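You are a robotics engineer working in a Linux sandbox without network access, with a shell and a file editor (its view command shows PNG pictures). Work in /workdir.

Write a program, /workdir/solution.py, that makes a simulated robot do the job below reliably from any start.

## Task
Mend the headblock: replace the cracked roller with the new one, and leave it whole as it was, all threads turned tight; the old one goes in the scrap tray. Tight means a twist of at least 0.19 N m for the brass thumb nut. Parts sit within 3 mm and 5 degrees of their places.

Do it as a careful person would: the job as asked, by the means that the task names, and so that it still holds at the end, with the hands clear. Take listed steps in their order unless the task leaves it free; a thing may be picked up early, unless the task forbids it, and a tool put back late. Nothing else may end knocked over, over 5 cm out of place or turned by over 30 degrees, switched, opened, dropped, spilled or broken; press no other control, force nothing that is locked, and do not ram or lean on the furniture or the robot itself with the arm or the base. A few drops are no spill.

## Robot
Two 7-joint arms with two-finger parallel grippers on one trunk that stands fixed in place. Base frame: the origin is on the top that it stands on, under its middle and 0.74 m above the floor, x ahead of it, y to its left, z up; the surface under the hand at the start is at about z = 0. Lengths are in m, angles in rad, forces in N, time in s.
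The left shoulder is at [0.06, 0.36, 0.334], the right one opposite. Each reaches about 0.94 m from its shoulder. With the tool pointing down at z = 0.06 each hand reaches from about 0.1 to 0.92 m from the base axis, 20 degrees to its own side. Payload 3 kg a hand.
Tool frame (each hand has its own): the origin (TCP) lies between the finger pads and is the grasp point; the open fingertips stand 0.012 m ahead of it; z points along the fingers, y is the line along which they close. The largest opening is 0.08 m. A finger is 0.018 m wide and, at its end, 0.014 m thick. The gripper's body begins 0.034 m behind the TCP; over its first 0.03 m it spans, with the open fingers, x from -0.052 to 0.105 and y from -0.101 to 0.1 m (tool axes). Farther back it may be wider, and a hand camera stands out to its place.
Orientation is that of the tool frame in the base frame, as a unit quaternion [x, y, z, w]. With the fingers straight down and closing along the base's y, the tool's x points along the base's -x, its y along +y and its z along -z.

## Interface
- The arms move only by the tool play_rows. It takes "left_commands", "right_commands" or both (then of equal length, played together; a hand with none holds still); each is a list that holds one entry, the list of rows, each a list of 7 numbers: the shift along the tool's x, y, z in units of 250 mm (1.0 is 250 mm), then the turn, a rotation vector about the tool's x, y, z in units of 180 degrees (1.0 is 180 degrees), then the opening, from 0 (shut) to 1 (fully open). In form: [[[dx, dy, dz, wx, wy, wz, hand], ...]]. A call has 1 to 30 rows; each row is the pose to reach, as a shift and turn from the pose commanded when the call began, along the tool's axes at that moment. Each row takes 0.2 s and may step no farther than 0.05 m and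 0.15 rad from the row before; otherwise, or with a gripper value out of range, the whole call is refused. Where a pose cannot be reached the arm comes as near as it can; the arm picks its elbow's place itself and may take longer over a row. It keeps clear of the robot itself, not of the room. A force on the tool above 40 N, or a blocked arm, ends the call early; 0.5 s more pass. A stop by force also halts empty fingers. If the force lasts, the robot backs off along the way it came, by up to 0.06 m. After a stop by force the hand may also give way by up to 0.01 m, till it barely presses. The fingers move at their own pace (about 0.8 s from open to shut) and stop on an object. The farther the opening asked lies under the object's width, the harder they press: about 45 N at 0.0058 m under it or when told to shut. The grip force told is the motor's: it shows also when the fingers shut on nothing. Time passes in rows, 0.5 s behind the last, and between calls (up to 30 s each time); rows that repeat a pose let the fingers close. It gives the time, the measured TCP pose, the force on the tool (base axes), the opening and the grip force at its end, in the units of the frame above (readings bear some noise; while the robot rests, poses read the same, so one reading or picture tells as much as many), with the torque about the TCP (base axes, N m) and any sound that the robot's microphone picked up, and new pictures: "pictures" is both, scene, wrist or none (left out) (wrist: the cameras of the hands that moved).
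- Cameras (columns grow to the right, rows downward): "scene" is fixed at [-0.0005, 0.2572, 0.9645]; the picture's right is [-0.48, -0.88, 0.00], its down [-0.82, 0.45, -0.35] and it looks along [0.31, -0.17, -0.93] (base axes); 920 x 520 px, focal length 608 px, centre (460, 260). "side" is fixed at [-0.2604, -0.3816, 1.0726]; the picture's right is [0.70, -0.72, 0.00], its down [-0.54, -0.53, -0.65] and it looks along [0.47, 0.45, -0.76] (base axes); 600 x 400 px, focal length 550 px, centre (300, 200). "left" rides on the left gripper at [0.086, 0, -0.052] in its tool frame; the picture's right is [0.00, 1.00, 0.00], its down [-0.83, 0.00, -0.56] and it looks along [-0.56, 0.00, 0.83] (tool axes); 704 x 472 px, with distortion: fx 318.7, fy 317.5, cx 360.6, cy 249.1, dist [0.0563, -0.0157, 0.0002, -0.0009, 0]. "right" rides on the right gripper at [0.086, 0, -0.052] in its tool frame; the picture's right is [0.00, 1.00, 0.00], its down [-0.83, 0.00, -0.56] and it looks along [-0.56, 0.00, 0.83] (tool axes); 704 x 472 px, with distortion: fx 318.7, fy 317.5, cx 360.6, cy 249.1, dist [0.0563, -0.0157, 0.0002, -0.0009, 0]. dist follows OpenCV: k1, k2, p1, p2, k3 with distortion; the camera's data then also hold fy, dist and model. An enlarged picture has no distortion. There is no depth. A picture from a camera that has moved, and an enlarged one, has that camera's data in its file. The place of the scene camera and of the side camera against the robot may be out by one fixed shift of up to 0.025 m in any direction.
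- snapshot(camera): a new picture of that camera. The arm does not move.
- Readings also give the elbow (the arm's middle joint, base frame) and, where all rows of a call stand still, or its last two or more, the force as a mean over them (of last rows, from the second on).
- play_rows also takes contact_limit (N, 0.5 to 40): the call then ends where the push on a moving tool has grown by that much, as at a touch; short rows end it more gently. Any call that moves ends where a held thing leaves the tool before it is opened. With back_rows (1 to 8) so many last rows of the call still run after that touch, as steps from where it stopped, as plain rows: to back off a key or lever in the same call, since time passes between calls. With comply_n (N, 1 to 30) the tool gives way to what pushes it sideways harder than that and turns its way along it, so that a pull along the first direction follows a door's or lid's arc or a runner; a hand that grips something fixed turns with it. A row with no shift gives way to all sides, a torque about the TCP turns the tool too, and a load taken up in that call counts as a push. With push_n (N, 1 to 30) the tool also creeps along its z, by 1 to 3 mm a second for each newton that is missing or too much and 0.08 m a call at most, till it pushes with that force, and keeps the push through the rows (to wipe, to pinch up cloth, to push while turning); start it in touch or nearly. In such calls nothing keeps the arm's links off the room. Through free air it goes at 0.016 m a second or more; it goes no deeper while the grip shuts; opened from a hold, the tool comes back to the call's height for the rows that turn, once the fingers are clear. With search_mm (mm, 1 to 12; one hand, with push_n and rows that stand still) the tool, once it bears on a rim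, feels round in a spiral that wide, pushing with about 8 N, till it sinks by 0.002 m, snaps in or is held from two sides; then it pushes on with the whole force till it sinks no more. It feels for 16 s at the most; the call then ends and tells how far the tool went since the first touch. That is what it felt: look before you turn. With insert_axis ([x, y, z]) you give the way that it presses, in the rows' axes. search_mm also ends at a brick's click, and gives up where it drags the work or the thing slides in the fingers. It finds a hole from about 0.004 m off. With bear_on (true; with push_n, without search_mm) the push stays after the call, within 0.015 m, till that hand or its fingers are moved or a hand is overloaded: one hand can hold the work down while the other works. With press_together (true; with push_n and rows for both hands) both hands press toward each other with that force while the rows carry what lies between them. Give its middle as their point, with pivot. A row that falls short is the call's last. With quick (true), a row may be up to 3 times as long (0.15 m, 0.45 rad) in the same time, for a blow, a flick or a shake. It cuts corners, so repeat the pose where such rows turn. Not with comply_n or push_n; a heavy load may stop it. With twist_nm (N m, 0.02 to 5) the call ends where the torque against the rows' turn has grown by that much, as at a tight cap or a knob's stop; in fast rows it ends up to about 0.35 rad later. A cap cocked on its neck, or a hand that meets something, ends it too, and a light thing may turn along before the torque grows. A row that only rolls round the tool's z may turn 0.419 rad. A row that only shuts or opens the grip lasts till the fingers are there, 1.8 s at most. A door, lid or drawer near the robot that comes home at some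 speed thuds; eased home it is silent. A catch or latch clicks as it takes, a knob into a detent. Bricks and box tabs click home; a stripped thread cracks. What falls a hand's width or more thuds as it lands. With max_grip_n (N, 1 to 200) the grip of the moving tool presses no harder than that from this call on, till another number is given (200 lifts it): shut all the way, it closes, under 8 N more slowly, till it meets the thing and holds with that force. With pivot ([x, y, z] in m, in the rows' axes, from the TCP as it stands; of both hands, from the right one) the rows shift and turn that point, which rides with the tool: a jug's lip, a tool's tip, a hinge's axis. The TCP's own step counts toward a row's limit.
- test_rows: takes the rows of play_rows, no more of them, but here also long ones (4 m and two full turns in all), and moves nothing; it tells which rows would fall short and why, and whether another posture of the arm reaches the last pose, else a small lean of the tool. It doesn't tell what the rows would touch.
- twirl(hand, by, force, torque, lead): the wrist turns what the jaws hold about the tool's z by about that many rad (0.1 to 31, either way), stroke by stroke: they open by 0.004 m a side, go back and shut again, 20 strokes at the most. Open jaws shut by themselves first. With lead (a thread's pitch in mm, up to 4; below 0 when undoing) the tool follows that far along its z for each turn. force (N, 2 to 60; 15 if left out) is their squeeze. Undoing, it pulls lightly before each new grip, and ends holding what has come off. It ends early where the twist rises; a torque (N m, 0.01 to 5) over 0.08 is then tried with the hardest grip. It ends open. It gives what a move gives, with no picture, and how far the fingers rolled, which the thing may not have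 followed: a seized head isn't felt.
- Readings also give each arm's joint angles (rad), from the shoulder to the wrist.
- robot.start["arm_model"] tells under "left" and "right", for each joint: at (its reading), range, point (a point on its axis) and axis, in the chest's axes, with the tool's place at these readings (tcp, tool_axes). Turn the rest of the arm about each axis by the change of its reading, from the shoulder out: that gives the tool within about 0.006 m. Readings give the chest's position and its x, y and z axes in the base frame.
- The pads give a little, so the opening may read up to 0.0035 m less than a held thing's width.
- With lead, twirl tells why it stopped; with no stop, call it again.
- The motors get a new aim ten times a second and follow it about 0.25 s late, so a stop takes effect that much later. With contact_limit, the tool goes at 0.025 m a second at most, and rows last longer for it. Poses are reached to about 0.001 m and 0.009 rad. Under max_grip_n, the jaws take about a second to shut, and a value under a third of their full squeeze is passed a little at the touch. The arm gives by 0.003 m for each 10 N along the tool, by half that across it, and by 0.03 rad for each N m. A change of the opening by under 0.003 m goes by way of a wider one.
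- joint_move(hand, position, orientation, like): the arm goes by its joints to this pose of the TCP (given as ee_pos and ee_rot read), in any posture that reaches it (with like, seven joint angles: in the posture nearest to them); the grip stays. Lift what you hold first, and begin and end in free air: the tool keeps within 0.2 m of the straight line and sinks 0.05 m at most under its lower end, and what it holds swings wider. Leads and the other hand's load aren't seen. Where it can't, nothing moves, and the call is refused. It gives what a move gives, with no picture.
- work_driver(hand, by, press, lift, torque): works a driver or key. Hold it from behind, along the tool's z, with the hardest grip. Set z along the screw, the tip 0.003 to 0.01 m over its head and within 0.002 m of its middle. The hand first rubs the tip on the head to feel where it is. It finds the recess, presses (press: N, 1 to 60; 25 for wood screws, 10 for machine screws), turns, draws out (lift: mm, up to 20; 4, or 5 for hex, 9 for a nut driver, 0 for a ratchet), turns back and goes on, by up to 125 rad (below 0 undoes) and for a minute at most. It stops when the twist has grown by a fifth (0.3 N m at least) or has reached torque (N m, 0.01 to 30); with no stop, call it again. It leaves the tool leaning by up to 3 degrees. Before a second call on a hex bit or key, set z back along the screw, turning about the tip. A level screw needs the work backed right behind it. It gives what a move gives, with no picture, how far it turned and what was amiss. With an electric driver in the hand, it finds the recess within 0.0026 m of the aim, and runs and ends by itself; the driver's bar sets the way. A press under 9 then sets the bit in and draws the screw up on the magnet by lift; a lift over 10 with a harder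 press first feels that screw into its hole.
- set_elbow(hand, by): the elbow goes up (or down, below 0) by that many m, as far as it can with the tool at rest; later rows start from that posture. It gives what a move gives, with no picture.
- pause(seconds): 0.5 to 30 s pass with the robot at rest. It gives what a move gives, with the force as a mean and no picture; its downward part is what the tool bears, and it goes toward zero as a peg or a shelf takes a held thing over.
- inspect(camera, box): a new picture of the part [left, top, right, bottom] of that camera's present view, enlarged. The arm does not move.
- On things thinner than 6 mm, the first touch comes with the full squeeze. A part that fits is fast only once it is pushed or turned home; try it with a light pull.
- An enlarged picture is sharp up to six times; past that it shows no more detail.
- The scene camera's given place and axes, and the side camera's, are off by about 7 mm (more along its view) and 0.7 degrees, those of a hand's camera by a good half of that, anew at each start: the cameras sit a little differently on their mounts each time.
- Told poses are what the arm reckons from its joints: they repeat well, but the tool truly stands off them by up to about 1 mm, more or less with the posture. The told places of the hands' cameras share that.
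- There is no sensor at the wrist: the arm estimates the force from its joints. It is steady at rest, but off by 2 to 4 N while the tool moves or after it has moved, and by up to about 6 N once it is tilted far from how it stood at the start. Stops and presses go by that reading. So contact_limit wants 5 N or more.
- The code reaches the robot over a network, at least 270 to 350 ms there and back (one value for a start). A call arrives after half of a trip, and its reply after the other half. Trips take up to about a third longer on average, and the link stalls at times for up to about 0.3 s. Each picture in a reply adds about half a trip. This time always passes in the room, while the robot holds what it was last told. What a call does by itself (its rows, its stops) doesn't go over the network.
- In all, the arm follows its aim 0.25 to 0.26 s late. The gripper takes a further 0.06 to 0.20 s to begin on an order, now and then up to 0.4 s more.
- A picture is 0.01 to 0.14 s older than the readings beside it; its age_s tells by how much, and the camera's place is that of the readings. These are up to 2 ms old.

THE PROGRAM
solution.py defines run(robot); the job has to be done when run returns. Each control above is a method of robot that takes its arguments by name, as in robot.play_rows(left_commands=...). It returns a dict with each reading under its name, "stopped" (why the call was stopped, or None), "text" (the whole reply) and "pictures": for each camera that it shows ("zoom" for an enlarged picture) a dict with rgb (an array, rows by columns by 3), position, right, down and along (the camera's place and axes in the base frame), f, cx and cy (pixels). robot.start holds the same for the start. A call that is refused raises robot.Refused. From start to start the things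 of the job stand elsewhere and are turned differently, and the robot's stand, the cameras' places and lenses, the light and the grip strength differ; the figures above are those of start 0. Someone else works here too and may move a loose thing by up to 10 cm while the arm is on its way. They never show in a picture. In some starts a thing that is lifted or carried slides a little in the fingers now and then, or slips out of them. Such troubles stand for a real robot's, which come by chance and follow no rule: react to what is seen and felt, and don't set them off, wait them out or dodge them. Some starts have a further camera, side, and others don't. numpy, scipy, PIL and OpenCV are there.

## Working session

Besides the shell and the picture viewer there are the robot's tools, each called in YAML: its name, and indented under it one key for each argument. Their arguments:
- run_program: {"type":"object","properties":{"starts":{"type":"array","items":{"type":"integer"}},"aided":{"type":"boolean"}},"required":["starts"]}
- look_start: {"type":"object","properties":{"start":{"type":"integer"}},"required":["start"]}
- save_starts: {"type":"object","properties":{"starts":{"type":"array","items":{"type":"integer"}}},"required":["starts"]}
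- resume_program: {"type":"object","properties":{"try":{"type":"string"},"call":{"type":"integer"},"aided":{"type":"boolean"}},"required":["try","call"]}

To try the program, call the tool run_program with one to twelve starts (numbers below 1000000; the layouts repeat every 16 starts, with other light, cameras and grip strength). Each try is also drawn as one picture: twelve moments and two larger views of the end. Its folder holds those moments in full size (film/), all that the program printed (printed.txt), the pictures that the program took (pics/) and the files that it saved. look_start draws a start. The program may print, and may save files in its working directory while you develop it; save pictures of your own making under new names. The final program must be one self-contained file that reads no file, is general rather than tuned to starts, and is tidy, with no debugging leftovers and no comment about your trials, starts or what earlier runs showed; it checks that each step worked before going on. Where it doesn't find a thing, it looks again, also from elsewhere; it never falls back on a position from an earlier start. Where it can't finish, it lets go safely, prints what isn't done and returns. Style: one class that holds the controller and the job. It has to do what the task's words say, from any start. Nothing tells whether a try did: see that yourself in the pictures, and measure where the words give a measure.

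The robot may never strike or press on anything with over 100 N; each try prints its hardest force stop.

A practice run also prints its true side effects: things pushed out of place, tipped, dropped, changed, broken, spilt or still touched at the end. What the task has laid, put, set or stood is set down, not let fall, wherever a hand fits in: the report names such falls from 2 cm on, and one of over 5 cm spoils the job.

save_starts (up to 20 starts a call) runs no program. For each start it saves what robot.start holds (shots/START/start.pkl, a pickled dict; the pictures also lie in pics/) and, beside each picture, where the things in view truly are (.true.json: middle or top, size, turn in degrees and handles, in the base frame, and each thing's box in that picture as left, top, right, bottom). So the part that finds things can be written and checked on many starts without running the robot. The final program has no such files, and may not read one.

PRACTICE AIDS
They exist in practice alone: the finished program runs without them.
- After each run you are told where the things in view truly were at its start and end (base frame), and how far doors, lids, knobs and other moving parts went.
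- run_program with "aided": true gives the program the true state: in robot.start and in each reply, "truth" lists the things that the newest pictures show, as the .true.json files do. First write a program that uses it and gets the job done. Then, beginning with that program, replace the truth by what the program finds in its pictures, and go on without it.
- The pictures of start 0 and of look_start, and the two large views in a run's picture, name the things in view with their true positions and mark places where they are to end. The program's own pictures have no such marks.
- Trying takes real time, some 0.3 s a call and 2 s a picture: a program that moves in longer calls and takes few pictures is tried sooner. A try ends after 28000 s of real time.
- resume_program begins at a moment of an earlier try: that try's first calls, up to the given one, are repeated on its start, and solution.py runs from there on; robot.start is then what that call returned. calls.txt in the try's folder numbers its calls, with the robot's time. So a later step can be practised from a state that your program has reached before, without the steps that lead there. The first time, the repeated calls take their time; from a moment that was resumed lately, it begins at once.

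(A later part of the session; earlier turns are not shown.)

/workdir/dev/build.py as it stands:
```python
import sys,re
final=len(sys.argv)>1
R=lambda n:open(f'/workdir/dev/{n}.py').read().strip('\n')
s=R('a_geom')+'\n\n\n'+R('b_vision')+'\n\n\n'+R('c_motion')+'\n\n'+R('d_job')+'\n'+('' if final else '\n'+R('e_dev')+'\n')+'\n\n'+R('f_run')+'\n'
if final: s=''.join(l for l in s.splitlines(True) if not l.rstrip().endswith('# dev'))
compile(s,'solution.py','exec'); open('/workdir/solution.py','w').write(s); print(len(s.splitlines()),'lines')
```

```bash
cd /workdir && dev/lg 034_start124 0 560 "sight" | cut -c1-230 | head -70
```

```text
401.8 CASE near
401.8 STEP carry
401.8 plan 1 margin 0.055 room 0.015 [ 0.4803 -0.2091 0.0141] yaw -60
405.6 look 37 [ 0.4809 -0.2095 0.134 ]
407.8 look 38 [ 0.4751 -0.2123 0.0534]
407.8 fetch cover q 0.96 [ 0.4756 -0.213 0.0051] [-0.1028 -0.0792 -0.2144] true off [-0.4 1. -0.9]
411.8 lower gap 0.3 off [-0.1 -0.5] [-2.2 0.1 2.4]
413.4 shut 38 0.0498 38.0 [-1.8 -0.6 1.8]
415.5 plan 0 margin 0.031 room 0.014 [0.2544 0.1247 0.0989] yaw -80
443.6 look 39 [0.2801 0.0505 0.3598]
448.0 look 40 [ 0.3002 -0.1503 0.4201]
451.3 look 41 [0.2996 0.1205 0.3994]
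451.3 block q 0.65 s 492 [ 0.2478 0.1262 -0.0001] [-2.2645 -0.0099 -0.0528] turn -0.02 true off [ -1.2 2.2 -35.1]
451.3 STEP recover
451.3 plan 0 margin 0.127 room 0.034 [0.2541 0.1248 0.16 ] yaw 90
456.7 look 42 [0.2538 0.1253 0.1605]
456.7 plan 0 margin 0.127 room 0.080 [0.2541 0.1248 0.16 ] yaw 170
460.5 look 43 [0.2545 0.1249 0.16 ]
460.5 plan 0 margin 0.127 room 0.080 [0.2541 0.1248 0.16 ] yaw 10
466.3 look 44 [0.255 0.1244 0.1596]
466.3 fallen cover [0.3343 0.1257 0.0054] tilt 0 true off [-0.7 -1.3 -0.6]
466.3 look 45 [0.255 0.1244 0.1596]
466.3 CASE off
466.3 STEP carry
466.3 plan 0 margin 0.148 room -0.009 [0.3343 0.1257 0.0136] yaw 97
477.3 look 46 [0.3348 0.1253 0.1336]
479.2 look 47 [0.333 0.1294 0.0543]
479.2 fetch cover q 0.82 [0.3337 0.1294 0.0054] [ 0.1201 0.0088 -0.1324] true off [-1.3 2.4 -0.6]
482.9 stop row 5 contact [0.3337 0.1296 0.0306] [0.3337 0.1294 0.0139] [-1.5 -0.8 1.9]
482.9 lower gap 16.7 off [0. 0.2] [-1.5 -0.8 1.9]
484.2 stop row 2 contact [0.3337 0.1296 0.0306] [0.3337 0.1294 0.0139] [-1.1 0.1 2.3]
484.2 lower gap 16.7 off [0. 0.2] [-1.1 0.1 2.3]
484.2 TROUBLE the fingers meet something beside the cover
485.9 STEP carry
491.9 look 48 [0.2799 0.0499 0.3594]
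496.2 look 49 [ 0.299 -0.1503 0.4197]
499.6 look 50 [0.3004 0.1204 0.4 ]
499.6 block q 0.65 s 497 [0.2476 0.126 0.0001] [-0.1535 -0.2417 0.0832] turn 0.01 true off [ -1.4 2. -34.9]
499.6 plan 0 margin 0.147 room -0.005 [0.3336 0.1294 0.014 ] yaw 97
505.0 look 51 [0.3339 0.1297 0.1345]
507.2 look 52 [0.3345 0.1222 0.0537]
507.2 fetch cover q 0.80 [0.3347 0.1225 0.0054] [-0.1877 0.0004 -0.0509] true off [-0.3 -4.5 -0.6]
510.8 stop row 5 : the force on the tool passed its limit at 40 N (the readings are from after the stop) [0.3342 0.1227 0.0305] [0.3347 0.1225 0.0139] [-1.3 -1.2 0.7]
510.8 lower gap 16.6 off [-0.5 0.2] [-1.3 -1.2 0.7]
512.0 stop row 2 contact [0.3343 0.1226 0.0304] [0.3347 0.1225 0.0139] [-0.5 -1.9 1.9]
512.0 lower gap 16.5 off [-0.4 0.1] [-0.5 -1.9 1.9]
512.0 TROUBLE the fingers meet something beside the cover
513.7 STEP carry
519.1 look 53 [0.2801 0.0497 0.3602]
523.7 look 54 [ 0.2997 -0.1496 0.4197]
526.9 look 55 [0.2995 0.1199 0.4 ]
526.9 block q 0.67 s 507 [ 0.2478 0.1264 -0. ] [ 0.1791 0.4401 -0.0447] turn -0.03 true off [ -1.2 2.4 -35. ]
526.9 plan 0 margin 0.149 room -0.006 [0.3348 0.1225 0.014 ] yaw 97
532.2 look 56 [0.3355 0.1229 0.1344]
534.4 look 57 [0.3352 0.1228 0.0537]
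534.4 fetch cover q 0.80 [0.3348 0.1228 0.0054] [-0.1019 0.1301 -0.154 ] true off [-0.2 -4.2 -0.6]
538.0 stop row 5 contact [0.3343 0.1229 0.0306] [0.3348 0.1228 0.0139] [-0.6 -0.7 1.6]
538.0 lower gap 16.7 off [-0.5 0.1] [-0.6 -0.7 1.6]
539.2 stop row 2 contact [0.3345 0.1229 0.0305] [0.3348 0.1228 0.0139] [-1.2 -1.1 1.8]
539.2 lower gap 16.6 off [-0.3 0.1] [-1.2 -1.1 1.8]
539.2 TROUBLE the fingers meet something beside the cover
540.9 STEP carry
546.8 look 58 [0.2803 0.0499 0.3597]
551.1 look 59 [ 0.2994 -0.15 0.4191]
554.5 look 60 [0.3003 0.12 0.4003]
554.5 block q 0.65 s 497 [0.2477 0.1262 0.0001] [-0.0339 -0.2015 0.1232] turn 0.06 true off [ -1.3 2.2 -34.9]
554.5 plan 0 margin 0.149 room -0.006 [0.3349 0.1226 0.014 ] yaw 97
560.0 look 61 [0.336 0.1219 0.1348]
```

View /workdir/runs/034_start124/film.png

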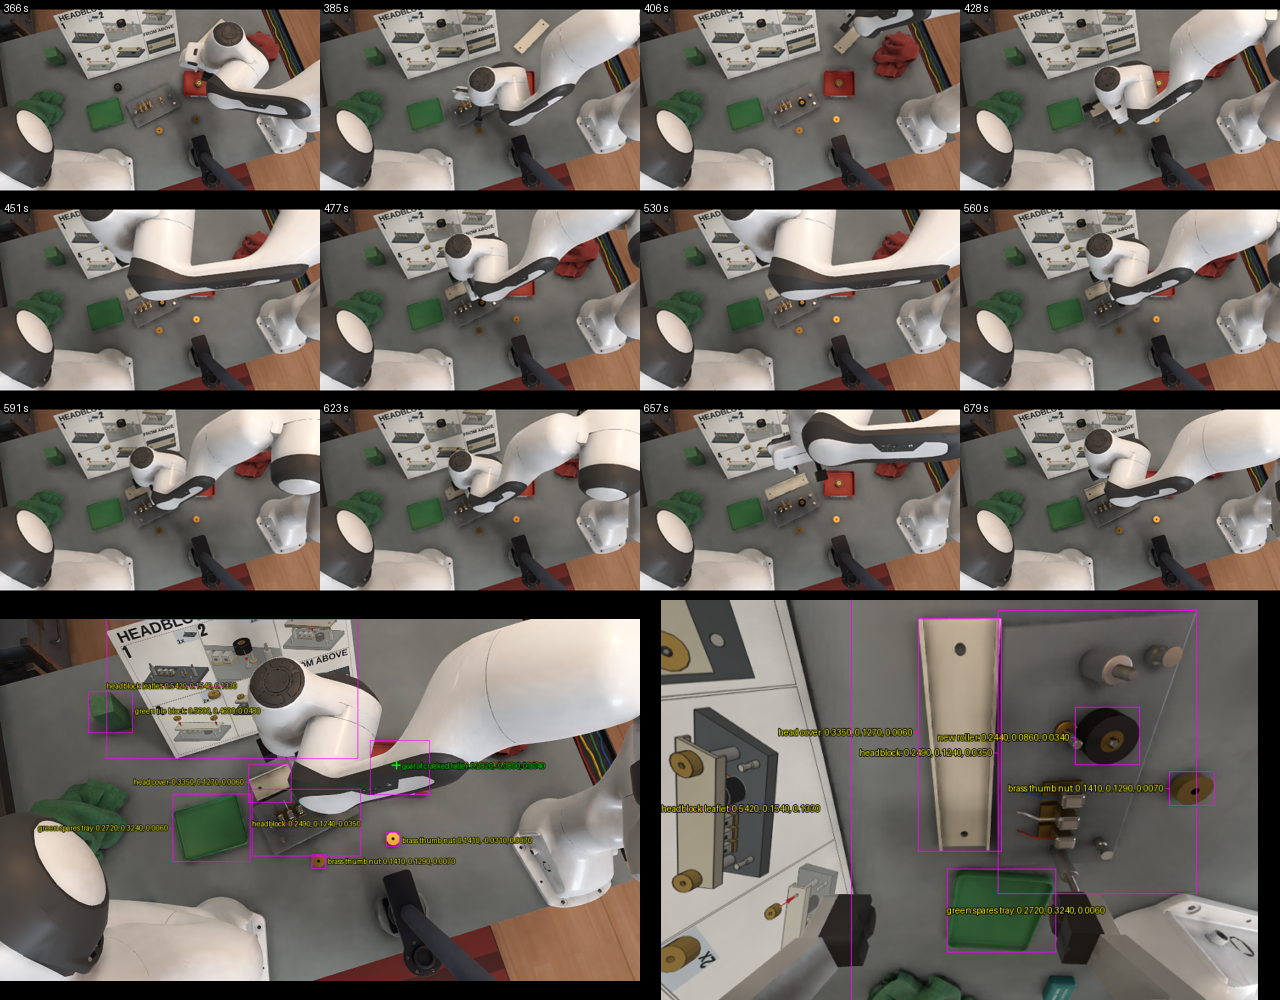

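```bash
cd /workdir && for d in runs/0*; do [ -f $d/log.txt ] || continue; n=$(grep -c "STEP" $d/log.txt); s=$(grep -c "TROUBLE.*slipped" $d/log.txt); echo "$d steps $n slips $s"; done | awk '$3>=9 || $5>0' | column -c 200; grep -B3 "TROUBLE.*slipped" runs/0[0-2]*/log.txt runs/03[01]*/log.txt | cut -c1-220 | grep -v sight
```

```text
runs/013_start0/log.txt-119.2 regrip 0.0246 [0.3188 0.2336 0.0788] [-1.8  1.4 -1.3] 0.1
runs/013_start0/log.txt-123.5 pull 2.2000000000000073 [-0.6  0.7 -0.8]
runs/013_start0/log.txt-126.1 stop stopped in row 1 (right hand): the held thing left the tool; the commanded pose is now the measured one [0.3188 0.2333 0.1095] [0.3187 0.2331 0.1083] [-0.4  1.2 -0.8]
runs/013_start0/log.txt:126.1 TROUBLE the nut slipped out of the fingers
--
runs/018_start7/log.txt-689.6 width 0.0243 42.5 [-0.7 -2.3 -0.5]
runs/018_start7/log.txt-691.7 plan 7 margin 0.028 room -0.004 [0.1579 0.2279 0.0779] yaw 158
runs/018_start7/log.txt-694.3 stop stopped in row 7 (right hand): the held thing left the tool; the commanded pose is now the measured one [0.2038 0.1979 0.1014] [0.1579 0.2279 0.1279] [ 1.1  0.  -0.2]
runs/018_start7/log.txt:694.3 TROUBLE the nut slipped out of the fingers
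--
runs/024_start111/log.txt-361.8 width 0.031 40.8 [-0.2 -0.9  1.4]
runs/024_start111/log.txt-363.9 plan 73 margin 0.026 room 0.053 [ 0.2957 -0.11    0.13  ] yaw -120
runs/024_start111/log.txt-370.7 stop stopped in row 28 (right hand): the held thing left the tool; the commanded pose is now the measured one [ 0.2694 -0.0542  0.1261] [ 0.28   -0.076   0.1278] [ 0.2 -0.5  1.4]
runs/024_start111/log.txt:370.7 TROUBLE the cracked roller slipped out of the fingers
--
runs/031_start121/log.txt-479.1 lower gap 0.1 off [0.  0.1] [0.6 0.3 1.1]
runs/031_start121/log.txt-480.7 shut 22 0.0315 18.7 [ 0.4 -0.1  1.2]
runs/031_start121/log.txt-483.0 stop stopped in row 6 (left hand): the held thing left the tool; the commanded pose is now the measured one [ 0.1635 -0.0281  0.0733] [ 0.1635 -0.0276  0.073 ] [ 0.4  1.6 -1.7]
runs/031_start121/log.txt:483.0 TROUBLE the cracked roller slipped out of the fingers
--
runs/031_start121/log.txt-850.9 shut 22 0.0246 19.6 [0.6 0.7 1.2]
runs/031_start121/log.txt-852.9 plan 4 margin 0.026 room -0.004 [ 0.1882 -0.0643  0.0782] yaw 90
runs/031_start121/log.txt-855.4 stop stopped in row 6 (left hand): the held thing left the tool; the commanded pose is now the measured one [ 0.1905 -0.0829  0.1163] [ 0.1882 -0.0643  0.1282] [ 0.7  0.6 -0.5]
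runs/031_start121/log.txt:855.4 TROUBLE the nut slipped out of the fingersbash: column: command not found
```

```bash
cd /workdir && for d in runs/0*; do [ -f $d/log.txt ] || continue; n=$(grep -c "STEP" $d/log.txt); s=$(grep -c "TROUBLE.*slipped" $d/log.txt); sl=$(awk '/ grip /{gsub(/[\[\]]/," "); for(i=1;i<=NF;i++) if($i=="q"){ if (($(i+4))>1.5 || ($(i+6))>4 || ($(i+6))<-4) c++; break}} END{print c+0}' $d/log.txt); echo "${d#runs/}:$n/$s/$sl"; done | awk -F'[:/]' '$2>=9 || $3>0' | tr '\n' ' '
```

```text
013_start0:8/1/0 016_start0:11/0/1 016_start1:12/0/0 016_start2:15/0/4 016_start5:16/0/6 018_start13:16/0/0 018_start2:11/0/0 018_start3:16/0/0 018_start4:15/0/0 018_start5:12/0/1 018_start7:14/1/3 018_start9:19/0/0 021_start10:11/0/0 021_start13:11/0/0 021_start3:11/0/0 021_start4:11/0/1 021_start6:9/0/0 021_start9:11/0/0 024_start101:11/0/0 024_start102:12/0/0 024_start103:11/0/0 024_start104:11/0/1 024_start107:13/0/0 024_start108:12/0/1 024_start110:11/0/2 024_start111:12/1/0 031_start114:11/0/0 031_start118:12/0/0 031_start121:13/2/1 031_start124:11/0/0 031_start125:11/0/0 031_start128:11/0/0 033_start124:21/0/0 034_start124:10/0/0 
```

```bash
cd /workdir && python3 dev/build.py && python3 dev/undef.py
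```

```text
1708 lines
undefined set()
no attr {'__dict__'}
unused methods {'mend', '__init__'}
unused {'run'}
```

run_program:
  starts: [200,201,202,203,204,205,206,207]

```text
start 200: the program ran to its end; ended at 933 s after 376 calls; force stops 0; side effects: none; picture: runs/035_start200/film.png
truly, at the start (base frame, m): headblock middle [0.211, 0.114, 0.035], turned -103.0 degrees; new roller middle [0.362, 0.259, 0.01], turned 106.0 degrees; head cover middle [0.211, 0.114, 0.053], turned -103.0 degrees; brass thumb nut middle [0.229, 0.19, 0.065], turned -103.0 degrees; brass thumb nut middle [0.193, 0.038, 0.065], turned -103.0 degrees; cracked roller middle [0.191, 0.082, 0.034], turned -103.0 degrees; scrap tray top [0.29, -0.085, 0.004], turned -99.0 degrees; headblock leaflet middle [0.557, 0.076, 0.133], turned -100.0 degrees; green tile block middle [0.56, 0.46, 0.048], turned 89.0 degrees; green tour shirt middle [0.343, 0.591, 0.032], its own corners (two of the hem, then the upper outer ends) [[0.264, 0.587, 0.001], [0.336, 0.595, 0.001], [0.392, 0.493, 0.001], [0.288, 0.668, 0.001]], the middle of its top edge [0.427, 0.569, 0.005], 20% lying open; scrap tray middle [0.29, -0.085, 0.014], turned -99.0 degrees; step two key middle [0.485, 0.789, 0.123], slid to -0.0 (shut 0.0, open 0.003); step three key middle [0.527, 0.789, 0.123], slid to -0.0 (shut 0.0, open 0.003); step four key middle [0.569, 0.789, 0.123], slid to -0.0 (shut 0.0, open 0.003); green spares tray middle [0.264, 0.372, 0.006], turned -89.0 degrees; step five key middle [0.611, 0.789, 0.123], slid to -0.0 (shut 0.0, open 0.003)
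truly, at the end (base frame, m): headblock middle [0.213, 0.114, 0.035], turned -104.0 degrees; new roller middle [0.193, 0.082, 0.034], turned 26.0 degrees; head cover middle [0.213, 0.115, 0.052], turned -103.0 degrees; brass thumb nut middle [0.231, 0.19, 0.065], turned 166.0 degrees; brass thumb nut middle [0.194, 0.038, 0.065], turned 70.0 degrees; cracked roller middle [0.291, -0.084, 0.014], turned -25.0 degrees; scrap tray top [0.29, -0.085, 0.004], turned -99.0 degrees; scrap tray middle [0.29, -0.085, 0.014], turned -99.0 degrees; headblock leaflet middle [0.557, 0.076, 0.133], turned -100.0 degrees; red tour shirt middle [0.337, -0.369, 0.032], its own corners (two of the hem, then the upper outer ends) [[0.416, -0.365, 0.001], [0.344, -0.373, 0.001], [0.288, -0.271, 0.001], [0.392, -0.446, 0.001]], the middle of its top edge [0.253, -0.347, 0.005], 20% lying open; green tile block middle [0.56, 0.46, 0.048], turned 89.0 degrees; red pedal lead middle [0.305, -0.491, -0.009]; step four key middle [0.569, 0.789, 0.123], slid to -0.0 (shut 0.0, open 0.003)
truly, parts that move: step two key slides from 0 (shut) to 3 (open) mm: -0 at the start, -0 to -0 on the way, -0 at the end; step three key slides from 0 (shut) to 3 (open) mm: -0 at the start, -0 to -0 on the way, -0 at the end; step four key slides from 0 (shut) to 3 (open) mm: -0 at the start, -0 to -0 on the way, -0 at the end; step five key slides from 0 (shut) to 3 (open) mm: -0 at the start, -0 to -0 on the way, -0 at the end
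take off the second nut: the nut slipped out of the fingers.
take off the second nut: the arm finds no way to the nut.
The headblock is mended.

start 201: the program ran to its end; ended at 660 s after 304 calls; force stops 0; side effects: none; picture: runs/035_start201/film.png
truly, at the start (base frame, m): headblock middle [0.164, 0.01, 0.035], turned -73.0 degrees; new roller middle [0.145, 0.182, 0.01], turned -7.0 degrees; head cover middle [0.164, 0.01, 0.053], turned -73.0 degrees; brass thumb nut middle [0.141, 0.085, 0.065], turned -73.0 degrees; brass thumb nut middle [0.186, -0.064, 0.065], turned -73.0 degrees; cracked roller middle [0.162, -0.028, 0.034], turned -73.0 degrees; scrap tray top [0.325, -0.205, 0.004], turned -84.0 degrees; headblock leaflet middle [0.547, -0.083, 0.133], turned -78.0 degrees; green tile block middle [0.56, 0.36, 0.048], turned 89.0 degrees; scrap tray middle [0.325, -0.205, 0.014], turned -84.0 degrees; red tour shirt middle [0.337, -0.469, 0.032], its own corners (two of the hem, then the upper outer ends) [[0.416, -0.465, 0.001], [0.344, -0.473, 0.001], [0.288, -0.371, 0.001], [0.392, -0.546, 0.001]], the middle of its top edge [0.253, -0.447, 0.005], 20% lying open; red pedal plug middle [0.593, -0.59, -0.005], turned 92.0 degrees
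truly, at the end (base frame, m): headblock middle [0.164, 0.01, 0.035], turned -73.0 degrees; new roller middle [0.086, 0.23, 0.01], turned -3.0 degrees; head cover middle [0.3, 0.07, 0.006], turned -30.0 degrees; brass thumb nut middle [0.299, -0.07, 0.007], turned 112.0 degrees; brass thumb nut middle [0.2, -0.169, 0.007], turned 1.0 degrees; cracked roller middle [0.326, -0.206, 0.014], turned -86.0 degrees; scrap tray top [0.325, -0.206, 0.004], turned -84.0 degrees; step four key middle [0.569, 0.689, 0.123], slid to -0.0 (shut 0.0, open 0.003); step five key middle [0.611, 0.689, 0.123], slid to -0.0 (shut 0.0, open 0.003); step three key middle [0.527, 0.689, 0.123], slid to -0.0 (shut 0.0, open 0.003); step six key middle [0.653, 0.689, 0.123], slid to -0.0 (shut 0.0, open 0.003); step two key middle [0.485, 0.689, 0.123], slid to -0.0 (shut 0.0, open 0.003); green spares tray middle [0.295, 0.221, 0.006], turned -93.0 degrees; step seven key middle [0.695, 0.689, 0.123], slid to -0.0 (shut 0.0, open 0.003); step one key middle [0.443, 0.689, 0.123], slid to -0.0 (shut 0.0, open 0.003); step eight key middle [0.737, 0.689, 0.123], slid to -0.0 (shut 0.0, open 0.003)
truly, parts that move: step three key slides from 0 (shut) to 3 (open) mm: -0 at the start, -0 to -0 on the way, -0 at the end; step four key slides from 0 (shut) to 3 (open) mm: -0 at the start, -0 to -0 on the way, -0 at the end; step five key slides from 0 (shut) to 3 (open) mm: -0 at the start, -0 to -0 on the way, -0 at the end; step six key slides from 0 (shut) to 3 (open) mm: -0 at the start, -0 to -0 on the way, -0 at the end; step two key slides from 0 (shut) to 3 (open) mm: -0 at the start, -0 to -0 on the way, -0 at the end; step seven key slides from 0 (shut) to 3 (open) mm: -0 at the start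, -0 to -0 on the way, -0 at the end; step one key slides from 0 (shut) to 3 (open) mm: -0 at the start, -0 to -0 on the way, -0 at the end; step eight key slides from 0 (shut) to 3 (open) mm: -0 at the start, -0 to -0 on the way, -0 at the end
put the new roller on: the arm finds no way to the new roller.
put the new roller on: the arm finds no way to the new roller.
put the new roller on: the arm finds no way to the new roller.
put the new roller on: the arm finds no way to the new roller.
put the new roller on: the arm finds no way to the new roller.
put the new roller on: the arm finds no way to the new roller.
put the new roller on: the arm finds no way to the new roller.
put the new roller on: the arm finds no way to the new roller.
Not done: put the new roller on; put the cover on; do up the first nut; do up the second nut; see that the cracked roller is still in the tray

start 202: the program ran to its end; ended at 869 s after 347 calls; force stops 1, the hardest at 40 N; side effects: none; picture: runs/035_start202/film.png
truly, at the start (base frame, m): headblock middle [0.215, 0.032, 0.035], turned -118.0 degrees; new roller middle [0.262, 0.188, 0.01], turned 5.0 degrees; head cover middle [0.215, 0.032, 0.053], turned -118.0 degrees; brass thumb nut middle [0.252, 0.101, 0.065], turned -118.0 degrees; brass thumb nut middle [0.179, -0.037, 0.065], turned -118.0 degrees; cracked roller middle [0.188, 0.005, 0.034], turned -118.0 degrees; scrap tray top [0.283, -0.187, 0.004], turned -76.0 degrees; headblock leaflet middle [0.459, 0.142, 0.133], turned -80.0 degrees; green tile block middle [0.51, 0.41, 0.048], turned 89.0 degrees; scrap tray middle [0.283, -0.187, 0.014], turned -76.0 degrees; green spares tray middle [0.23, 0.307, 0.006], turned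 -108.0 degrees; green tour shirt middle [0.293, 0.541, 0.032], its own corners (two of the hem, then the upper outer ends) [[0.214, 0.537, 0.001], [0.286, 0.545, 0.001], [0.342, 0.443, 0.001], [0.238, 0.618, 0.001]], the middle of its top edge [0.377, 0.519, 0.005], 20% lying open; red tour shirt middle [0.287, -0.419, 0.032], its own corners (two of the hem, then the upper outer ends) [[0.366, -0.415, 0.001], [0.294, -0.423, 0.001], [0.238, -0.321, 0.001], [0.342, -0.496, 0.001]], the middle of its top edge [0.203, -0.397, 0.005], 20% lying open
truly, at the end (base frame, m): headblock middle [0.216, 0.03, 0.035], turned -119.0 degrees; new roller middle [0.188, 0.004, 0.034], turned 97.0 degrees; head cover middle [0.216, 0.03, 0.052], turned -118.0 degrees; brass thumb nut middle [0.253, 0.099, 0.065], turned 143.0 degrees; brass thumb nut middle [0.178, -0.038, 0.065], turned -173.0 degrees; cracked roller middle [0.284, -0.186, 0.014], turned -102.0 degrees; scrap tray top [0.283, -0.187, 0.004], turned -76.0 degrees; scrap tray middle [0.283, -0.187, 0.014], turned -76.0 degrees; red tour shirt middle [0.287, -0.419, 0.032], its own corners (two of the hem, then the upper outer ends) [[0.366, -0.415, 0.001], [0.294, -0.423, 0.001], [0.238, -0.321, 0.001], [0.342, -0.496, 0.001]], the middle of its top edge [0.203, -0.397, 0.005], 20% lying open; headblock leaflet middle [0.459, 0.142, 0.133], turned -80.0 degrees; red pedal lead middle [0.255, -0.541, -0.009]; yellow pedal lead middle [0.255, -0.557, -0.009]; green pedal lead middle [0.255, -0.573, -0.009]; blue pedal lead middle [0.255, -0.59, -0.009]
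The headblock is mended.

start 203: the program ran to its end; ended at 796 s after 305 calls; force stops 0; side effects: none; picture: runs/035_start203/film.png
truly, at the start (base frame, m): headblock middle [0.258, 0.101, 0.035], turned -130.0 degrees; new roller middle [0.236, 0.308, 0.014], turned -112.0 degrees; head cover middle [0.258, 0.101, 0.053], turned -130.0 degrees; brass thumb nut middle [0.308, 0.16, 0.065], turned -130.0 degrees; brass thumb nut middle [0.208, 0.041, 0.065], turned -130.0 degrees; cracked roller middle [0.226, 0.081, 0.034], turned -130.0 degrees; scrap tray top [0.254, -0.142, 0.004], turned -103.0 degrees; headblock leaflet middle [0.556, 0.144, 0.133], turned -76.0 degrees; green tile block middle [0.56, 0.41, 0.048], turned 89.0 degrees; green tour shirt middle [0.343, 0.541, 0.032], its own corners (two of the hem, then the upper outer ends) [[0.264, 0.537, 0.001], [0.336, 0.545, 0.001], [0.392, 0.443, 0.001], [0.288, 0.618, 0.001]], the middle of its top edge [0.427, 0.519, 0.005], 20% lying open; step one key middle [0.443, 0.739, 0.123], slid to -0.0 (shut 0.0, open 0.003); step two key middle [0.485, 0.739, 0.123], slid to -0.0 (shut 0.0, open 0.003); scrap tray middle [0.254, -0.142, 0.014], turned -103.0 degrees; step three key middle [0.527, 0.739, 0.123], slid to -0.0 (shut 0.0, open 0.003); green spares tray middle [0.267, 0.322, 0.006], turned -90.0 degrees; step four key middle [0.569, 0.739, 0.123], slid to -0.0 (shut 0.0, open 0.003)
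truly, at the end (base frame, m): headblock middle [0.259, 0.098, 0.035], turned -130.0 degrees; new roller middle [0.226, 0.078, 0.034], turned 169.0 degrees; head cover middle [0.259, 0.098, 0.052], turned -130.0 degrees; brass thumb nut middle [0.308, 0.158, 0.065], turned 141.0 degrees; brass thumb nut middle [0.209, 0.038, 0.065], turned 109.0 degrees; cracked roller middle [0.253, -0.142, 0.014], turned 155.0 degrees; scrap tray top [0.254, -0.142, 0.004], turned -103.0 degrees; scrap tray middle [0.254, -0.142, 0.014], turned -103.0 degrees; red tour shirt middle [0.337, -0.419, 0.032], its own corners (two of the hem, then the upper outer ends) [[0.416, -0.415, 0.001], [0.344, -0.423, 0.001], [0.288, -0.321, 0.001], [0.392, -0.496, 0.001]], the middle of its top edge [0.253, -0.397, 0.005], 20% lying open; headblock leaflet middle [0.556, 0.144, 0.133], turned -76.0 degrees; step four key middle [0.569, 0.739, 0.123], slid to -0.0 (shut 0.0, open 0.003); step five key middle [0.611, 0.739, 0.123], slid to -0.0 (shut 0.0, open 0.003); step three key middle [0.527, 0.739, 0.123], slid to -0.0 (shut 0.0, open 0.003); step six key middle [0.653, 0.739, 0.123], slid to -0.0 (shut 0.0, open 0.003); step two key middle [0.485, 0.739, 0.123], slid to -0.0 (shut 0.0, open 0.003); step seven key middle [0.695, 0.739, 0.123], slid to -0.0 (shut 0.0, open 0.003)
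truly, parts that move: step one key slides from 0 (shut) to 3 (open) mm: -0 at the start, -0 to -0 on the way, -0 at the end; step two key slides from 0 (shut) to 3 (open) mm: -0 at the start, -0 to -0 on the way, -0 at the end; step three key slides from 0 (shut) to 3 (open) mm: -0 at the start, -0 to -0 on the way, -0 at the end; step four key slides from 0 (shut) to 3 (open) mm: -0 at the start, -0 to -0 on the way, -0 at the end; step five key slides from 0 (shut) to 3 (open) mm: -0 at the start, -0 to -0 on the way, -0 at the end; step six key slides from 0 (shut) to 3 (open) mm: -0 at the start, -0 to -0 on the way, -0 at the end; step seven key slides from 0 (shut) to 3 (open) mm: -0 at the start, -0 to -0 on the way, -0 at the end; fourth a synthesiser key turns from 0 (shut) to 4 (open) degrees: -0 at the start, -0 to -0 on the way, -0 at the end
The headblock is mended.

start 204: the program ran to its end; ended at 808 s after 303 calls; force stops 0; side effects: none; picture: runs/035_start204/film.png
truly, at the start (base frame, m): headblock middle [0.25, 0.123, 0.035], turned -80.0 degrees; new roller middle [0.367, 0.246, 0.01], turned -110.0 degrees; head cover middle [0.25, 0.123, 0.053], turned -80.0 degrees; brass thumb nut middle [0.237, 0.2, 0.065], turned -80.0 degrees; brass thumb nut middle [0.263, 0.046, 0.065], turned -80.0 degrees; cracked roller middle [0.244, 0.085, 0.034], turned -80.0 degrees; scrap tray top [0.282, -0.089, 0.004], turned -108.0 degrees; green tile block middle [0.56, 0.46, 0.048], turned 89.0 degrees; headblock leaflet middle [0.542, 0.154, 0.133], turned -88.0 degrees; green tour shirt middle [0.343, 0.591, 0.032], its own corners (two of the hem, then the upper outer ends) [[0.264, 0.587, 0.001], [0.336, 0.595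, 0.001], [0.392, 0.493, 0.001], [0.288, 0.668, 0.001]], the middle of its top edge [0.427, 0.569, 0.005], 20% lying open; step three key middle [0.527, 0.789, 0.123], slid to -0.0 (shut 0.0, open 0.003); step two key middle [0.485, 0.789, 0.123], slid to -0.0 (shut 0.0, open 0.003); step one key middle [0.443, 0.789, 0.123], slid to -0.0 (shut 0.0, open 0.003); green spares tray middle [0.272, 0.324, 0.006], turned -90.0 degrees; scrap tray middle [0.282, -0.089, 0.014], turned -108.0 degrees; step seven key middle [0.695, 0.789, 0.123], slid to -0.0 (shut 0.0, open 0.003)
truly, at the end (base frame, m): headblock middle [0.251, 0.122, 0.035], turned -80.0 degrees; new roller middle [0.245, 0.084, 0.034], turned -122.0 degrees; head cover middle [0.251, 0.121, 0.052], turned -80.0 degrees; brass thumb nut middle [0.237, 0.198, 0.065], turned 130.0 degrees; brass thumb nut middle [0.264, 0.045, 0.065], turned -107.0 degrees; cracked roller middle [0.282, -0.087, 0.014], turned -85.0 degrees; scrap tray top [0.282, -0.088, 0.004], turned -108.0 degrees; scrap tray middle [0.282, -0.088, 0.014], turned -108.0 degrees; red tour shirt middle [0.337, -0.369, 0.032], its own corners (two of the hem, then the upper outer ends) [[0.416, -0.365, 0.001], [0.344, -0.373, 0.001], [0.288, -0.271, 0.001], [0.392, -0.446, 0.001]], the middle of its top edge [0.253, -0.347, 0.005], 20% lying open; headblock leaflet middle [0.542, 0.154, 0.133], turned -88.0 degrees; green tile block middle [0.56, 0.46, 0.048], turned 89.0 degrees; red pedal lead middle [0.305, -0.491, -0.009]; green spares tray middle [0.272, 0.324, 0.006], turned -90.0 degrees
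truly, parts that move: step three key slides from 0 (shut) to 3 (open) mm: -0 at the start, -0 to -0 on the way, -0 at the end; step two key slides from 0 (shut) to 3 (open) mm: -0 at the start, -0 to -0 on the way, -0 at the end; step one key slides from 0 (shut) to 3 (open) mm: -0 at the start, -0 to -0 on the way, -0 at the end; step seven key slides from 0 (shut) to 3 (open) mm: -0 at the start, -0 to -0 on the way, -0 at the end
The headblock is mended.

start 205: the program ran to its end; ended at 902 s after 342 calls; force stops 0; side effects: none; picture: runs/035_start205/film.png
truly, at the start (base frame, m): headblock middle [0.303, -0.039, 0.035], turned -137.0 degrees; new roller middle [0.124, 0.157, 0.01], turned 144.0 degrees; head cover middle [0.303, -0.039, 0.053], turned -137.0 degrees; brass thumb nut middle [0.361, 0.014, 0.065], turned -137.0 degrees; brass thumb nut middle [0.246, -0.092, 0.065], turned -137.0 degrees; cracked roller middle [0.268, -0.054, 0.034], turned -137.0 degrees; scrap tray top [0.296, -0.313, 0.004], turned -116.0 degrees; headblock leaflet middle [0.543, -0.022, 0.133], turned -86.0 degrees; green tile block middle [0.56, 0.26, 0.048], turned 89.0 degrees; scrap tray middle [0.296, -0.313, 0.014], turned -116.0 degrees; green spares tray middle [0.319, 0.171, 0.006], turned -77.0 degrees; red tour shirt middle [0.337, -0.569, 0.032], its own corners (two of the hem, then the upper outer ends) [[0.416, -0.565, 0.001], [0.344, -0.573, 0.001], [0.288, -0.471, 0.001], [0.392, -0.646, 0.001]], the middle of its top edge [0.253, -0.547, 0.005], 20% lying open
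truly, at the end (base frame, m): headblock middle [0.303, -0.038, 0.035], turned -138.0 degrees; new roller middle [0.268, -0.053, 0.034], turned 132.0 degrees; head cover middle [0.303, -0.038, 0.052], turned -138.0 degrees; brass thumb nut middle [0.361, 0.014, 0.065], turned 170.0 degrees; brass thumb nut middle [0.245, -0.09, 0.065], turned 152.0 degrees; cracked roller middle [0.295, -0.311, 0.014], turned -115.0 degrees; scrap tray top [0.296, -0.313, 0.004], turned -116.0 degrees; scrap tray middle [0.296, -0.313, 0.014], turned -116.0 degrees; red tour shirt middle [0.337, -0.569, 0.032], its own corners (two of the hem, then the upper outer ends) [[0.416, -0.565, 0.001], [0.344, -0.573, 0.001], [0.288, -0.471, 0.001], [0.392, -0.646, 0.001]], the middle of its top edge [0.253, -0.547, 0.005], 20% lying open; headblock leaflet middle [0.543, -0.022, 0.133], turned -86.0 degrees; red pedal lead middle [0.305, -0.691, -0.009]; yellow pedal lead middle [0.305, -0.707, -0.009]
truly, parts that move: drum machine tempo knob turns from 0 (shut) to 270 (open) degrees: 135 at the start, 135 to 135 on the way, 135 at the end; drum machine run key slides from 0 (shut) to 3 (open) mm: -0 at the start, -0 to -0 on the way, -0 at the end; drum machine clear key slides from 0 (shut) to 3 (open) mm: -0 at the start, -0 to -0 on the way, -0 at the end; step four key slides from 0 (shut) to 3 (open) mm: -0 at the start, -0 to -0 on the way, -0 at the end; step five key slides from 0 (shut) to 3 (open) mm: -0 at the start, -0 to -0 on the way, -0 at the end; step three key slides from 0 (shut) to 3 (open) mm: -0 at the start, -0 to -0 on the way, -0 at the end; step two key slides from 0 (shut) to 3 (open) mm: -0 at the start, -0 to -0 on the way, -0 at the end; step one key slides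 from 0 (shut) to 3 (open) mm: -0 at the start, -0 to -0 on the way, -0 at the end
The headblock is mended.

start 206: the program ran to its end; ended at 799 s after 298 calls; force stops 0; side effects: none; picture: runs/035_start206/film.png
truly, at the start (base frame, m): headblock middle [0.267, 0.136, 0.035], turned -106.0 degrees; new roller middle [0.295, 0.352, 0.014], turned -165.0 degrees; head cover middle [0.267, 0.136, 0.053], turned -106.0 degrees; brass thumb nut middle [0.288, 0.211, 0.065], turned -106.0 degrees; brass thumb nut middle [0.245, 0.061, 0.065], turned -106.0 degrees; cracked roller middle [0.245, 0.105, 0.034], turned -106.0 degrees; scrap tray top [0.291, -0.128, 0.004], turned -57.0 degrees; headblock leaflet middle [0.532, 0.141, 0.133], turned -99.0 degrees; green tile block middle [0.56, 0.46, 0.048], turned 89.0 degrees; green tour shirt middle [0.343, 0.591, 0.032], its own corners (two of the hem, then the upper outer ends) [[0.264, 0.587, 0.001], [0.336, 0.595, 0.001], [0.392, 0.493, 0.001], [0.288, 0.668, 0.001]], the middle of its top edge [0.427, 0.569, 0.005], 20% lying open; green spares tray middle [0.319, 0.383, 0.006], turned -96.0 degrees; step two key middle [0.485, 0.789, 0.123], slid to -0.0 (shut 0.0, open 0.003); step three key middle [0.527, 0.789, 0.123], slid to -0.0 (shut 0.0, open 0.003); step four key middle [0.569, 0.789, 0.123], slid to -0.0 (shut 0.0, open 0.003); step five key middle [0.611, 0.789, 0.123], slid to -0.0 (shut 0.0, open 0.003); step six key middle [0.653, 0.789, 0.123], slid to -0.0 (shut 0.0, open 0.003)
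truly, at the end (base frame, m): headblock middle [0.265, 0.135, 0.035], turned -106.0 degrees; new roller middle [0.244, 0.104, 0.034], turned 168.0 degrees; head cover middle [0.266, 0.135, 0.052], turned -106.0 degrees; brass thumb nut middle [0.287, 0.21, 0.065], turned -166.0 degrees; brass thumb nut middle [0.244, 0.06, 0.065], turned -87.0 degrees; cracked roller middle [0.292, -0.127, 0.014], turned -55.0 degrees; scrap tray top [0.291, -0.127, 0.004], turned -57.0 degrees; scrap tray middle [0.291, -0.127, 0.014], turned -57.0 degrees; red tour shirt middle [0.337, -0.369, 0.032], its own corners (two of the hem, then the upper outer ends) [[0.416, -0.365, 0.001], [0.344, -0.373, 0.001], [0.288, -0.271, 0.001], [0.392, -0.446, 0.001]], the middle of its top edge [0.253, -0.347, 0.005], 20% lying open; headblock leaflet middle [0.532, 0.141, 0.133], turned -99.0 degrees; red pedal lead middle [0.305, -0.491, -0.009]; yellow pedal lead middle [0.305, -0.507, -0.009]; green pedal lead middle [0.305, -0.523, -0.009]; green tile block middle [0.56, 0.46, 0.048], turned 89.0 degrees; step four key middle [0.569, 0.789, 0.123], slid to -0.0 (shut 0.0, open 0.003); step five key middle [0.611, 0.789, 0.123], slid to -0.0 (shut 0.0, open 0.003)
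truly, parts that move: step two key slides from 0 (shut) to 3 (open) mm: -0 at the start, -0 to -0 on the way, -0 at the end; step three key slides from 0 (shut) to 3 (open) mm: -0 at the start, -0 to -0 on the way, -0 at the end; step four key slides from 0 (shut) to 3 (open) mm: -0 at the start, -0 to -0 on the way, -0 at the end; step five key slides from 0 (shut) to 3 (open) mm: -0 at the start, -0 to -0 on the way, -0 at the end; step six key slides from 0 (shut) to 3 (open) mm: -0 at the start, -0 to -0 on the way, -0 at the end
The headblock is mended.

start 207: the program ran to its end; ended at 859 s after 333 calls; force stops 0; side effects: none; picture: runs/035_start207/film.png
truly, at the start (base frame, m): headblock middle [0.213, 0.116, 0.035], turned -76.0 degrees; new roller middle [0.332, 0.354, 0.01], turned 139.0 degrees; head cover middle [0.213, 0.116, 0.053], turned -76.0 degrees; brass thumb nut middle [0.194, 0.192, 0.065], turned -76.0 degrees; brass thumb nut middle [0.231, 0.04, 0.065], turned -76.0 degrees; cracked roller middle [0.209, 0.078, 0.034], turned -76.0 degrees; scrap tray top [0.274, -0.143, 0.004], turned -77.0 degrees; headblock leaflet middle [0.498, 0.123, 0.133], turned -98.0 degrees; green tile block middle [0.51, 0.46, 0.048], turned 89.0 degrees; step two key middle [0.435, 0.789, 0.123], slid to -0.0 (shut 0.0, open 0.003); green tour shirt middle [0.293, 0.591, 0.032], its own corners (two of the hem, then the upper outer ends) [[0.214, 0.587, 0.001], [0.286, 0.595, 0.001], [0.342, 0.493, 0.001], [0.238, 0.668, 0.001]], the middle of its top edge [0.377, 0.569, 0.005], 20% lying open; step three key middle [0.477, 0.789, 0.123], slid to -0.0 (shut 0.0, open 0.003); step one key middle [0.393, 0.789, 0.123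], slid to -0.0 (shut 0.0, open 0.003); step four key middle [0.519, 0.789, 0.123], slid to -0.0 (shut 0.0, open 0.003); step five key middle [0.561, 0.789, 0.123], slid to -0.0 (shut 0.0, open 0.003); step six key middle [0.603, 0.789, 0.123], slid to -0.0 (shut 0.0, open 0.003)
truly, at the end (base frame, m): headblock middle [0.211, 0.115, 0.035], turned -77.0 degrees; new roller middle [0.208, 0.077, 0.034], turned -144.0 degrees; head cover middle [0.211, 0.115, 0.052], turned -76.0 degrees; brass thumb nut middle [0.193, 0.191, 0.065], turned 131.0 degrees; brass thumb nut middle [0.229, 0.039, 0.065], turned -109.0 degrees; cracked roller middle [0.29, -0.137, 0.014], turned -55.0 degrees; scrap tray top [0.274, -0.143, 0.004], turned -76.0 degrees; scrap tray middle [0.274, -0.143, 0.014], turned -76.0 degrees; red tour shirt middle [0.287, -0.369, 0.032], its own corners (two of the hem, then the upper outer ends) [[0.366, -0.365, 0.001], [0.294, -0.373, 0.001], [0.238, -0.271, 0.001], [0.342, -0.446, 0.001]], the middle of its top edge [0.203, -0.347, 0.005], 20% lying open; headblock leaflet middle [0.498, 0.123, 0.133], turned -98.0 degrees; red pedal lead middle [0.255, -0.491, -0.009]; yellow pedal lead middle [0.255, -0.507, -0.009]; green pedal lead middle [0.255, -0.523, -0.009]; green tile block middle [0.51, 0.46, 0.048], turned 89.0 degrees; step five key middle [0.561, 0.789, 0.123], slid to -0.0 (shut 0.0, open 0.003); step six key middle [0.603, 0.789, 0.123], slid to -0.0 (shut 0.0, open 0.003)
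truly, parts that move: step two key slides from 0 (shut) to 3 (open) mm: -0 at the start, -0 to -0 on the way, -0 at the end; step three key slides from 0 (shut) to 3 (open) mm: -0 at the start, -0 to -0 on the way, -0 at the end; step one key slides from 0 (shut) to 3 (open) mm: -0 at the start, -0 to -0 on the way, -0 at the end; step four key slides from 0 (shut) to 3 (open) mm: -0 at the start, -0 to -0 on the way, -0 at the end; step five key slides from 0 (shut) to 3 (open) mm: -0 at the start, -0 to -0 on the way, -0 at the end; step six key slides from 0 (shut) to 3 (open) mm: -0 at the start, -0 to -0 on the way, -0 at the end
The headblock is mended.
```

```bash
cd /workdir; grep -n "STEP put the new roller" runs/035_start201/log.txt | head -3; dev/lg 035_start201 400 520 "sight ..(LEAF|SCRAP|SPARES|BLOCK)" | cut -c1-260 | head -70
```

```text
174:517.1 STEP put the new roller on
185:535.6 STEP put the new roller on
195:554.3 STEP put the new roller on
404.4 regrip 0.0266 [ 0.1865 -0.0645 0.0772] [-0.1 -2.5 0.3] -0.14
414.2 regrip 0.0266 [ 0.1862 -0.0645 0.0782] [ 0.8 -1. 0.6] -0.09
424.1 regrip 0.0266 [ 0.186 -0.0643 0.0784] [-0.9 -1.8 -0.5] -0.05
434.2 regrip 0.0266 [ 0.1864 -0.064 0.0786] [-1.7 -1. -1. ] -0.05
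439.0 look 23 [ 0.1866 -0.0642 0.0786]
439.0 grip nut q 0.82 [ 0.0855 -0.4109 0.0113 0.0006 0.3127 -0.0001] w 0.0266 
439.0 proud 6.6627995852110296 5.8
441.1 shut 38 0.0262 36.9 [-1.5 -1.3 0.1]
442.3 look 24 [ 0.1867 -0.0644 0.0833]
442.3 grip nut q 0.82 [ 0.0178 -0.0548 0.0195 0.0044 0.0371 -0.0004] w 0.0262 
442.3 away True q 0.85 -> 0.91 [-0.028 -0.2135 -0.2598] [-1.1 -1.6 -1.2]
444.8 plan 24 margin 0.038 room 0.015 [ 0.1995 -0.1701 0.018 ] yaw 90
454.8 look 25 [ 0.2 -0.1698 0.0538]
454.8 grip nut q 0.96 [ 0.1857 0.3386 -0.2058 0.0116 -0.3528 -0. ] w 0.0262 
458.7 stop row 7 (left hand): the force on the tool changed by as much as was asked; the commanded pose now lies on the row's line, as far along as the tool got [ 0.1999 -0.1693 0.0143] [ 0.
458.7 lower gap 0.5 off [0. 0.6] [-1.8 0.3 -0.4]
461.6 STEP take off the cover
461.6 plan 0 margin -0.008 room 0.009 [0.1633 0.0097 0.061 ] yaw 107
464.0 look 26 [0.163 0.0099 0.1813]
464.0 block q 0.82 s 231 [0.1641 0.0099 0.0001] [0.8444 0.1655 0.0637] turn 0.29 
466.0 look 27 [0.1643 0.0101 0.1014]
466.0 fetch cover q 0.95 [0.1641 0.01 0.0526] [-0.0276 0.05 0.0632] 
469.8 lower gap 0.2 off [0.2 0.3] [-0.8 -0.7 -1.2]
471.4 shut 38 0.0498 38.1 [-1.3 -1.2 -1.7]
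473.4 plan 38 margin 0.055 room 0.025 [0.2997 0.0702 0.0179] yaw 150
477.1 look 28 [0.2997 0.0701 0.0537]
477.1 grip cover q 0.86 [-0.1859 0.0464 -0.2088 -0.0015 -0.0591 -0.0008] w 0.0498 
481.0 stop row 7 (left hand): the force on the tool changed by as much as was asked; the commanded pose now lies on the row's line, as far along as the tool got [0.3003 0.0702 0.0135] [0.299
481.0 lower gap -0.2 off [0.4 0.1] [-1.1 -0.4 -0.8]
483.9 STEP look into the headblock
483.9 plan 45 margin 0.029 room 0.108 [0.1641 0.0099 0.18 ] yaw 150
488.3 look 29 [0.1637 0.0101 0.1799]
488.3 sight ['BLOCK'] | [0.1636 0.01 0.0002] c1.00 q0.59 t0 | [0.1573 0.0758 0.0001] c0.88 q0.15 t0 | [0.1513 0.0101 0.0001] c0.99 q0.13 t0 | [ 0.1737 0.0333 -0. ] c0.63 q0.10 t0
488.3 block q 0.59 s 314 [0.1636 0.01 0.0001] [-0.5136 0.134 0.1281] turn -179.65 
488.3 STEP put the cracked roller in the scrap tray
488.3 plan 45 margin 0.133 room 0.108 [ 0.3246 -0.202 0.18 ] yaw 150
492.0 look 30 [ 0.3247 -0.2023 0.1799]
492.0 sight ['SCRAP_TRAY'] | [ 0.3265 -0.206 0.0002] c1.00 q0.82 t0 | [ 0.3265 -0.206 0.0002] c1.00 q0.81 t0 | [ 0.3265 -0.206 0.0001] c1.00 q0.77 t0 | [ 0.3265 -0.206 -0. ] c1.00 q0.72 t0
492.0 plan 3 margin 0.008 room 0.005 [ 0.1629 -0.0279 0.0445] yaw 162
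495.3 look 31 [ 0.1626 -0.0271 0.1638]
495.3 sight ['BLOCK'] | [ 0.1637 0.0102 -0.0001] c1.06 q0.53 t0 | [0.1567 0.0716 0. ] c0.95 q0.15 t0 | [0.1508 0.0127 0.0001] c1.00 q0.12 t0 | [0.1719 0.0298 0.0002] c0.65 q0.12 t0
495.3 block q 0.55 s 308 [0.1635 0.0102 0. ] [-0.1263 0.14 0.0081] turn 0.01 
497.6 look 32 [ 0.163 -0.0285 0.0852]
497.6 fetch cracked roller q 0.78 [ 0.1633 -0.0272 0.0347] [0.4842 0.5216 0.6922] 
501.4 lower gap 0.6 off [0.3 0. ] [-1.5 -0.4 0.1]
502.8 shut 38 0.0312 37.6 [-1.9 -0.7 0. ]
504.8 plan 15 margin 0.115 room 0.014 [ 0.3267 -0.2062 0.0292] yaw 150
509.0 look 33 [ 0.3269 -0.2067 0.0653]
509.0 grip cracked roller q 0.85 [-0.2498 0.2079 0.179 -0.0005 0.1474 0. ] w 0.0312 
512.8 stop row 7 (left hand): the force on the tool changed by as much as was asked; the commanded pose now lies on the row's line, as far along as the tool got [ 0.3263 -0.2061 0.0255] [ 0.
512.8 lower gap 0.1 off [-0.7 0. ] [-1.5 -1. -0.2]
515.3 plan 45 margin 0.134 room 0.107 [ 0.3265 -0.206 0.18 ] yaw 150
517.1 look 34 [ 0.3266 -0.2056 0.1797]
517.1 sight ['SCRAP_TRAY'] | [ 0.3246 -0.207 -0.0004] c0.92 q0.78 t0 | [ 0.3268 -0.2067 0.0004] c0.92 q0.75 t0 | [ 0.3246 -0.2069 0.0003] c0.92 q0.72 t0 | [ 0.3246 -0.2069 0.0003] c0.92 q0.7
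517.1 sight ['OLD_ROLLER'] | [ 0.326 -0.2063 0.0143] c1.18 q0.93 t0
517.1 STEP put the new roller on
```

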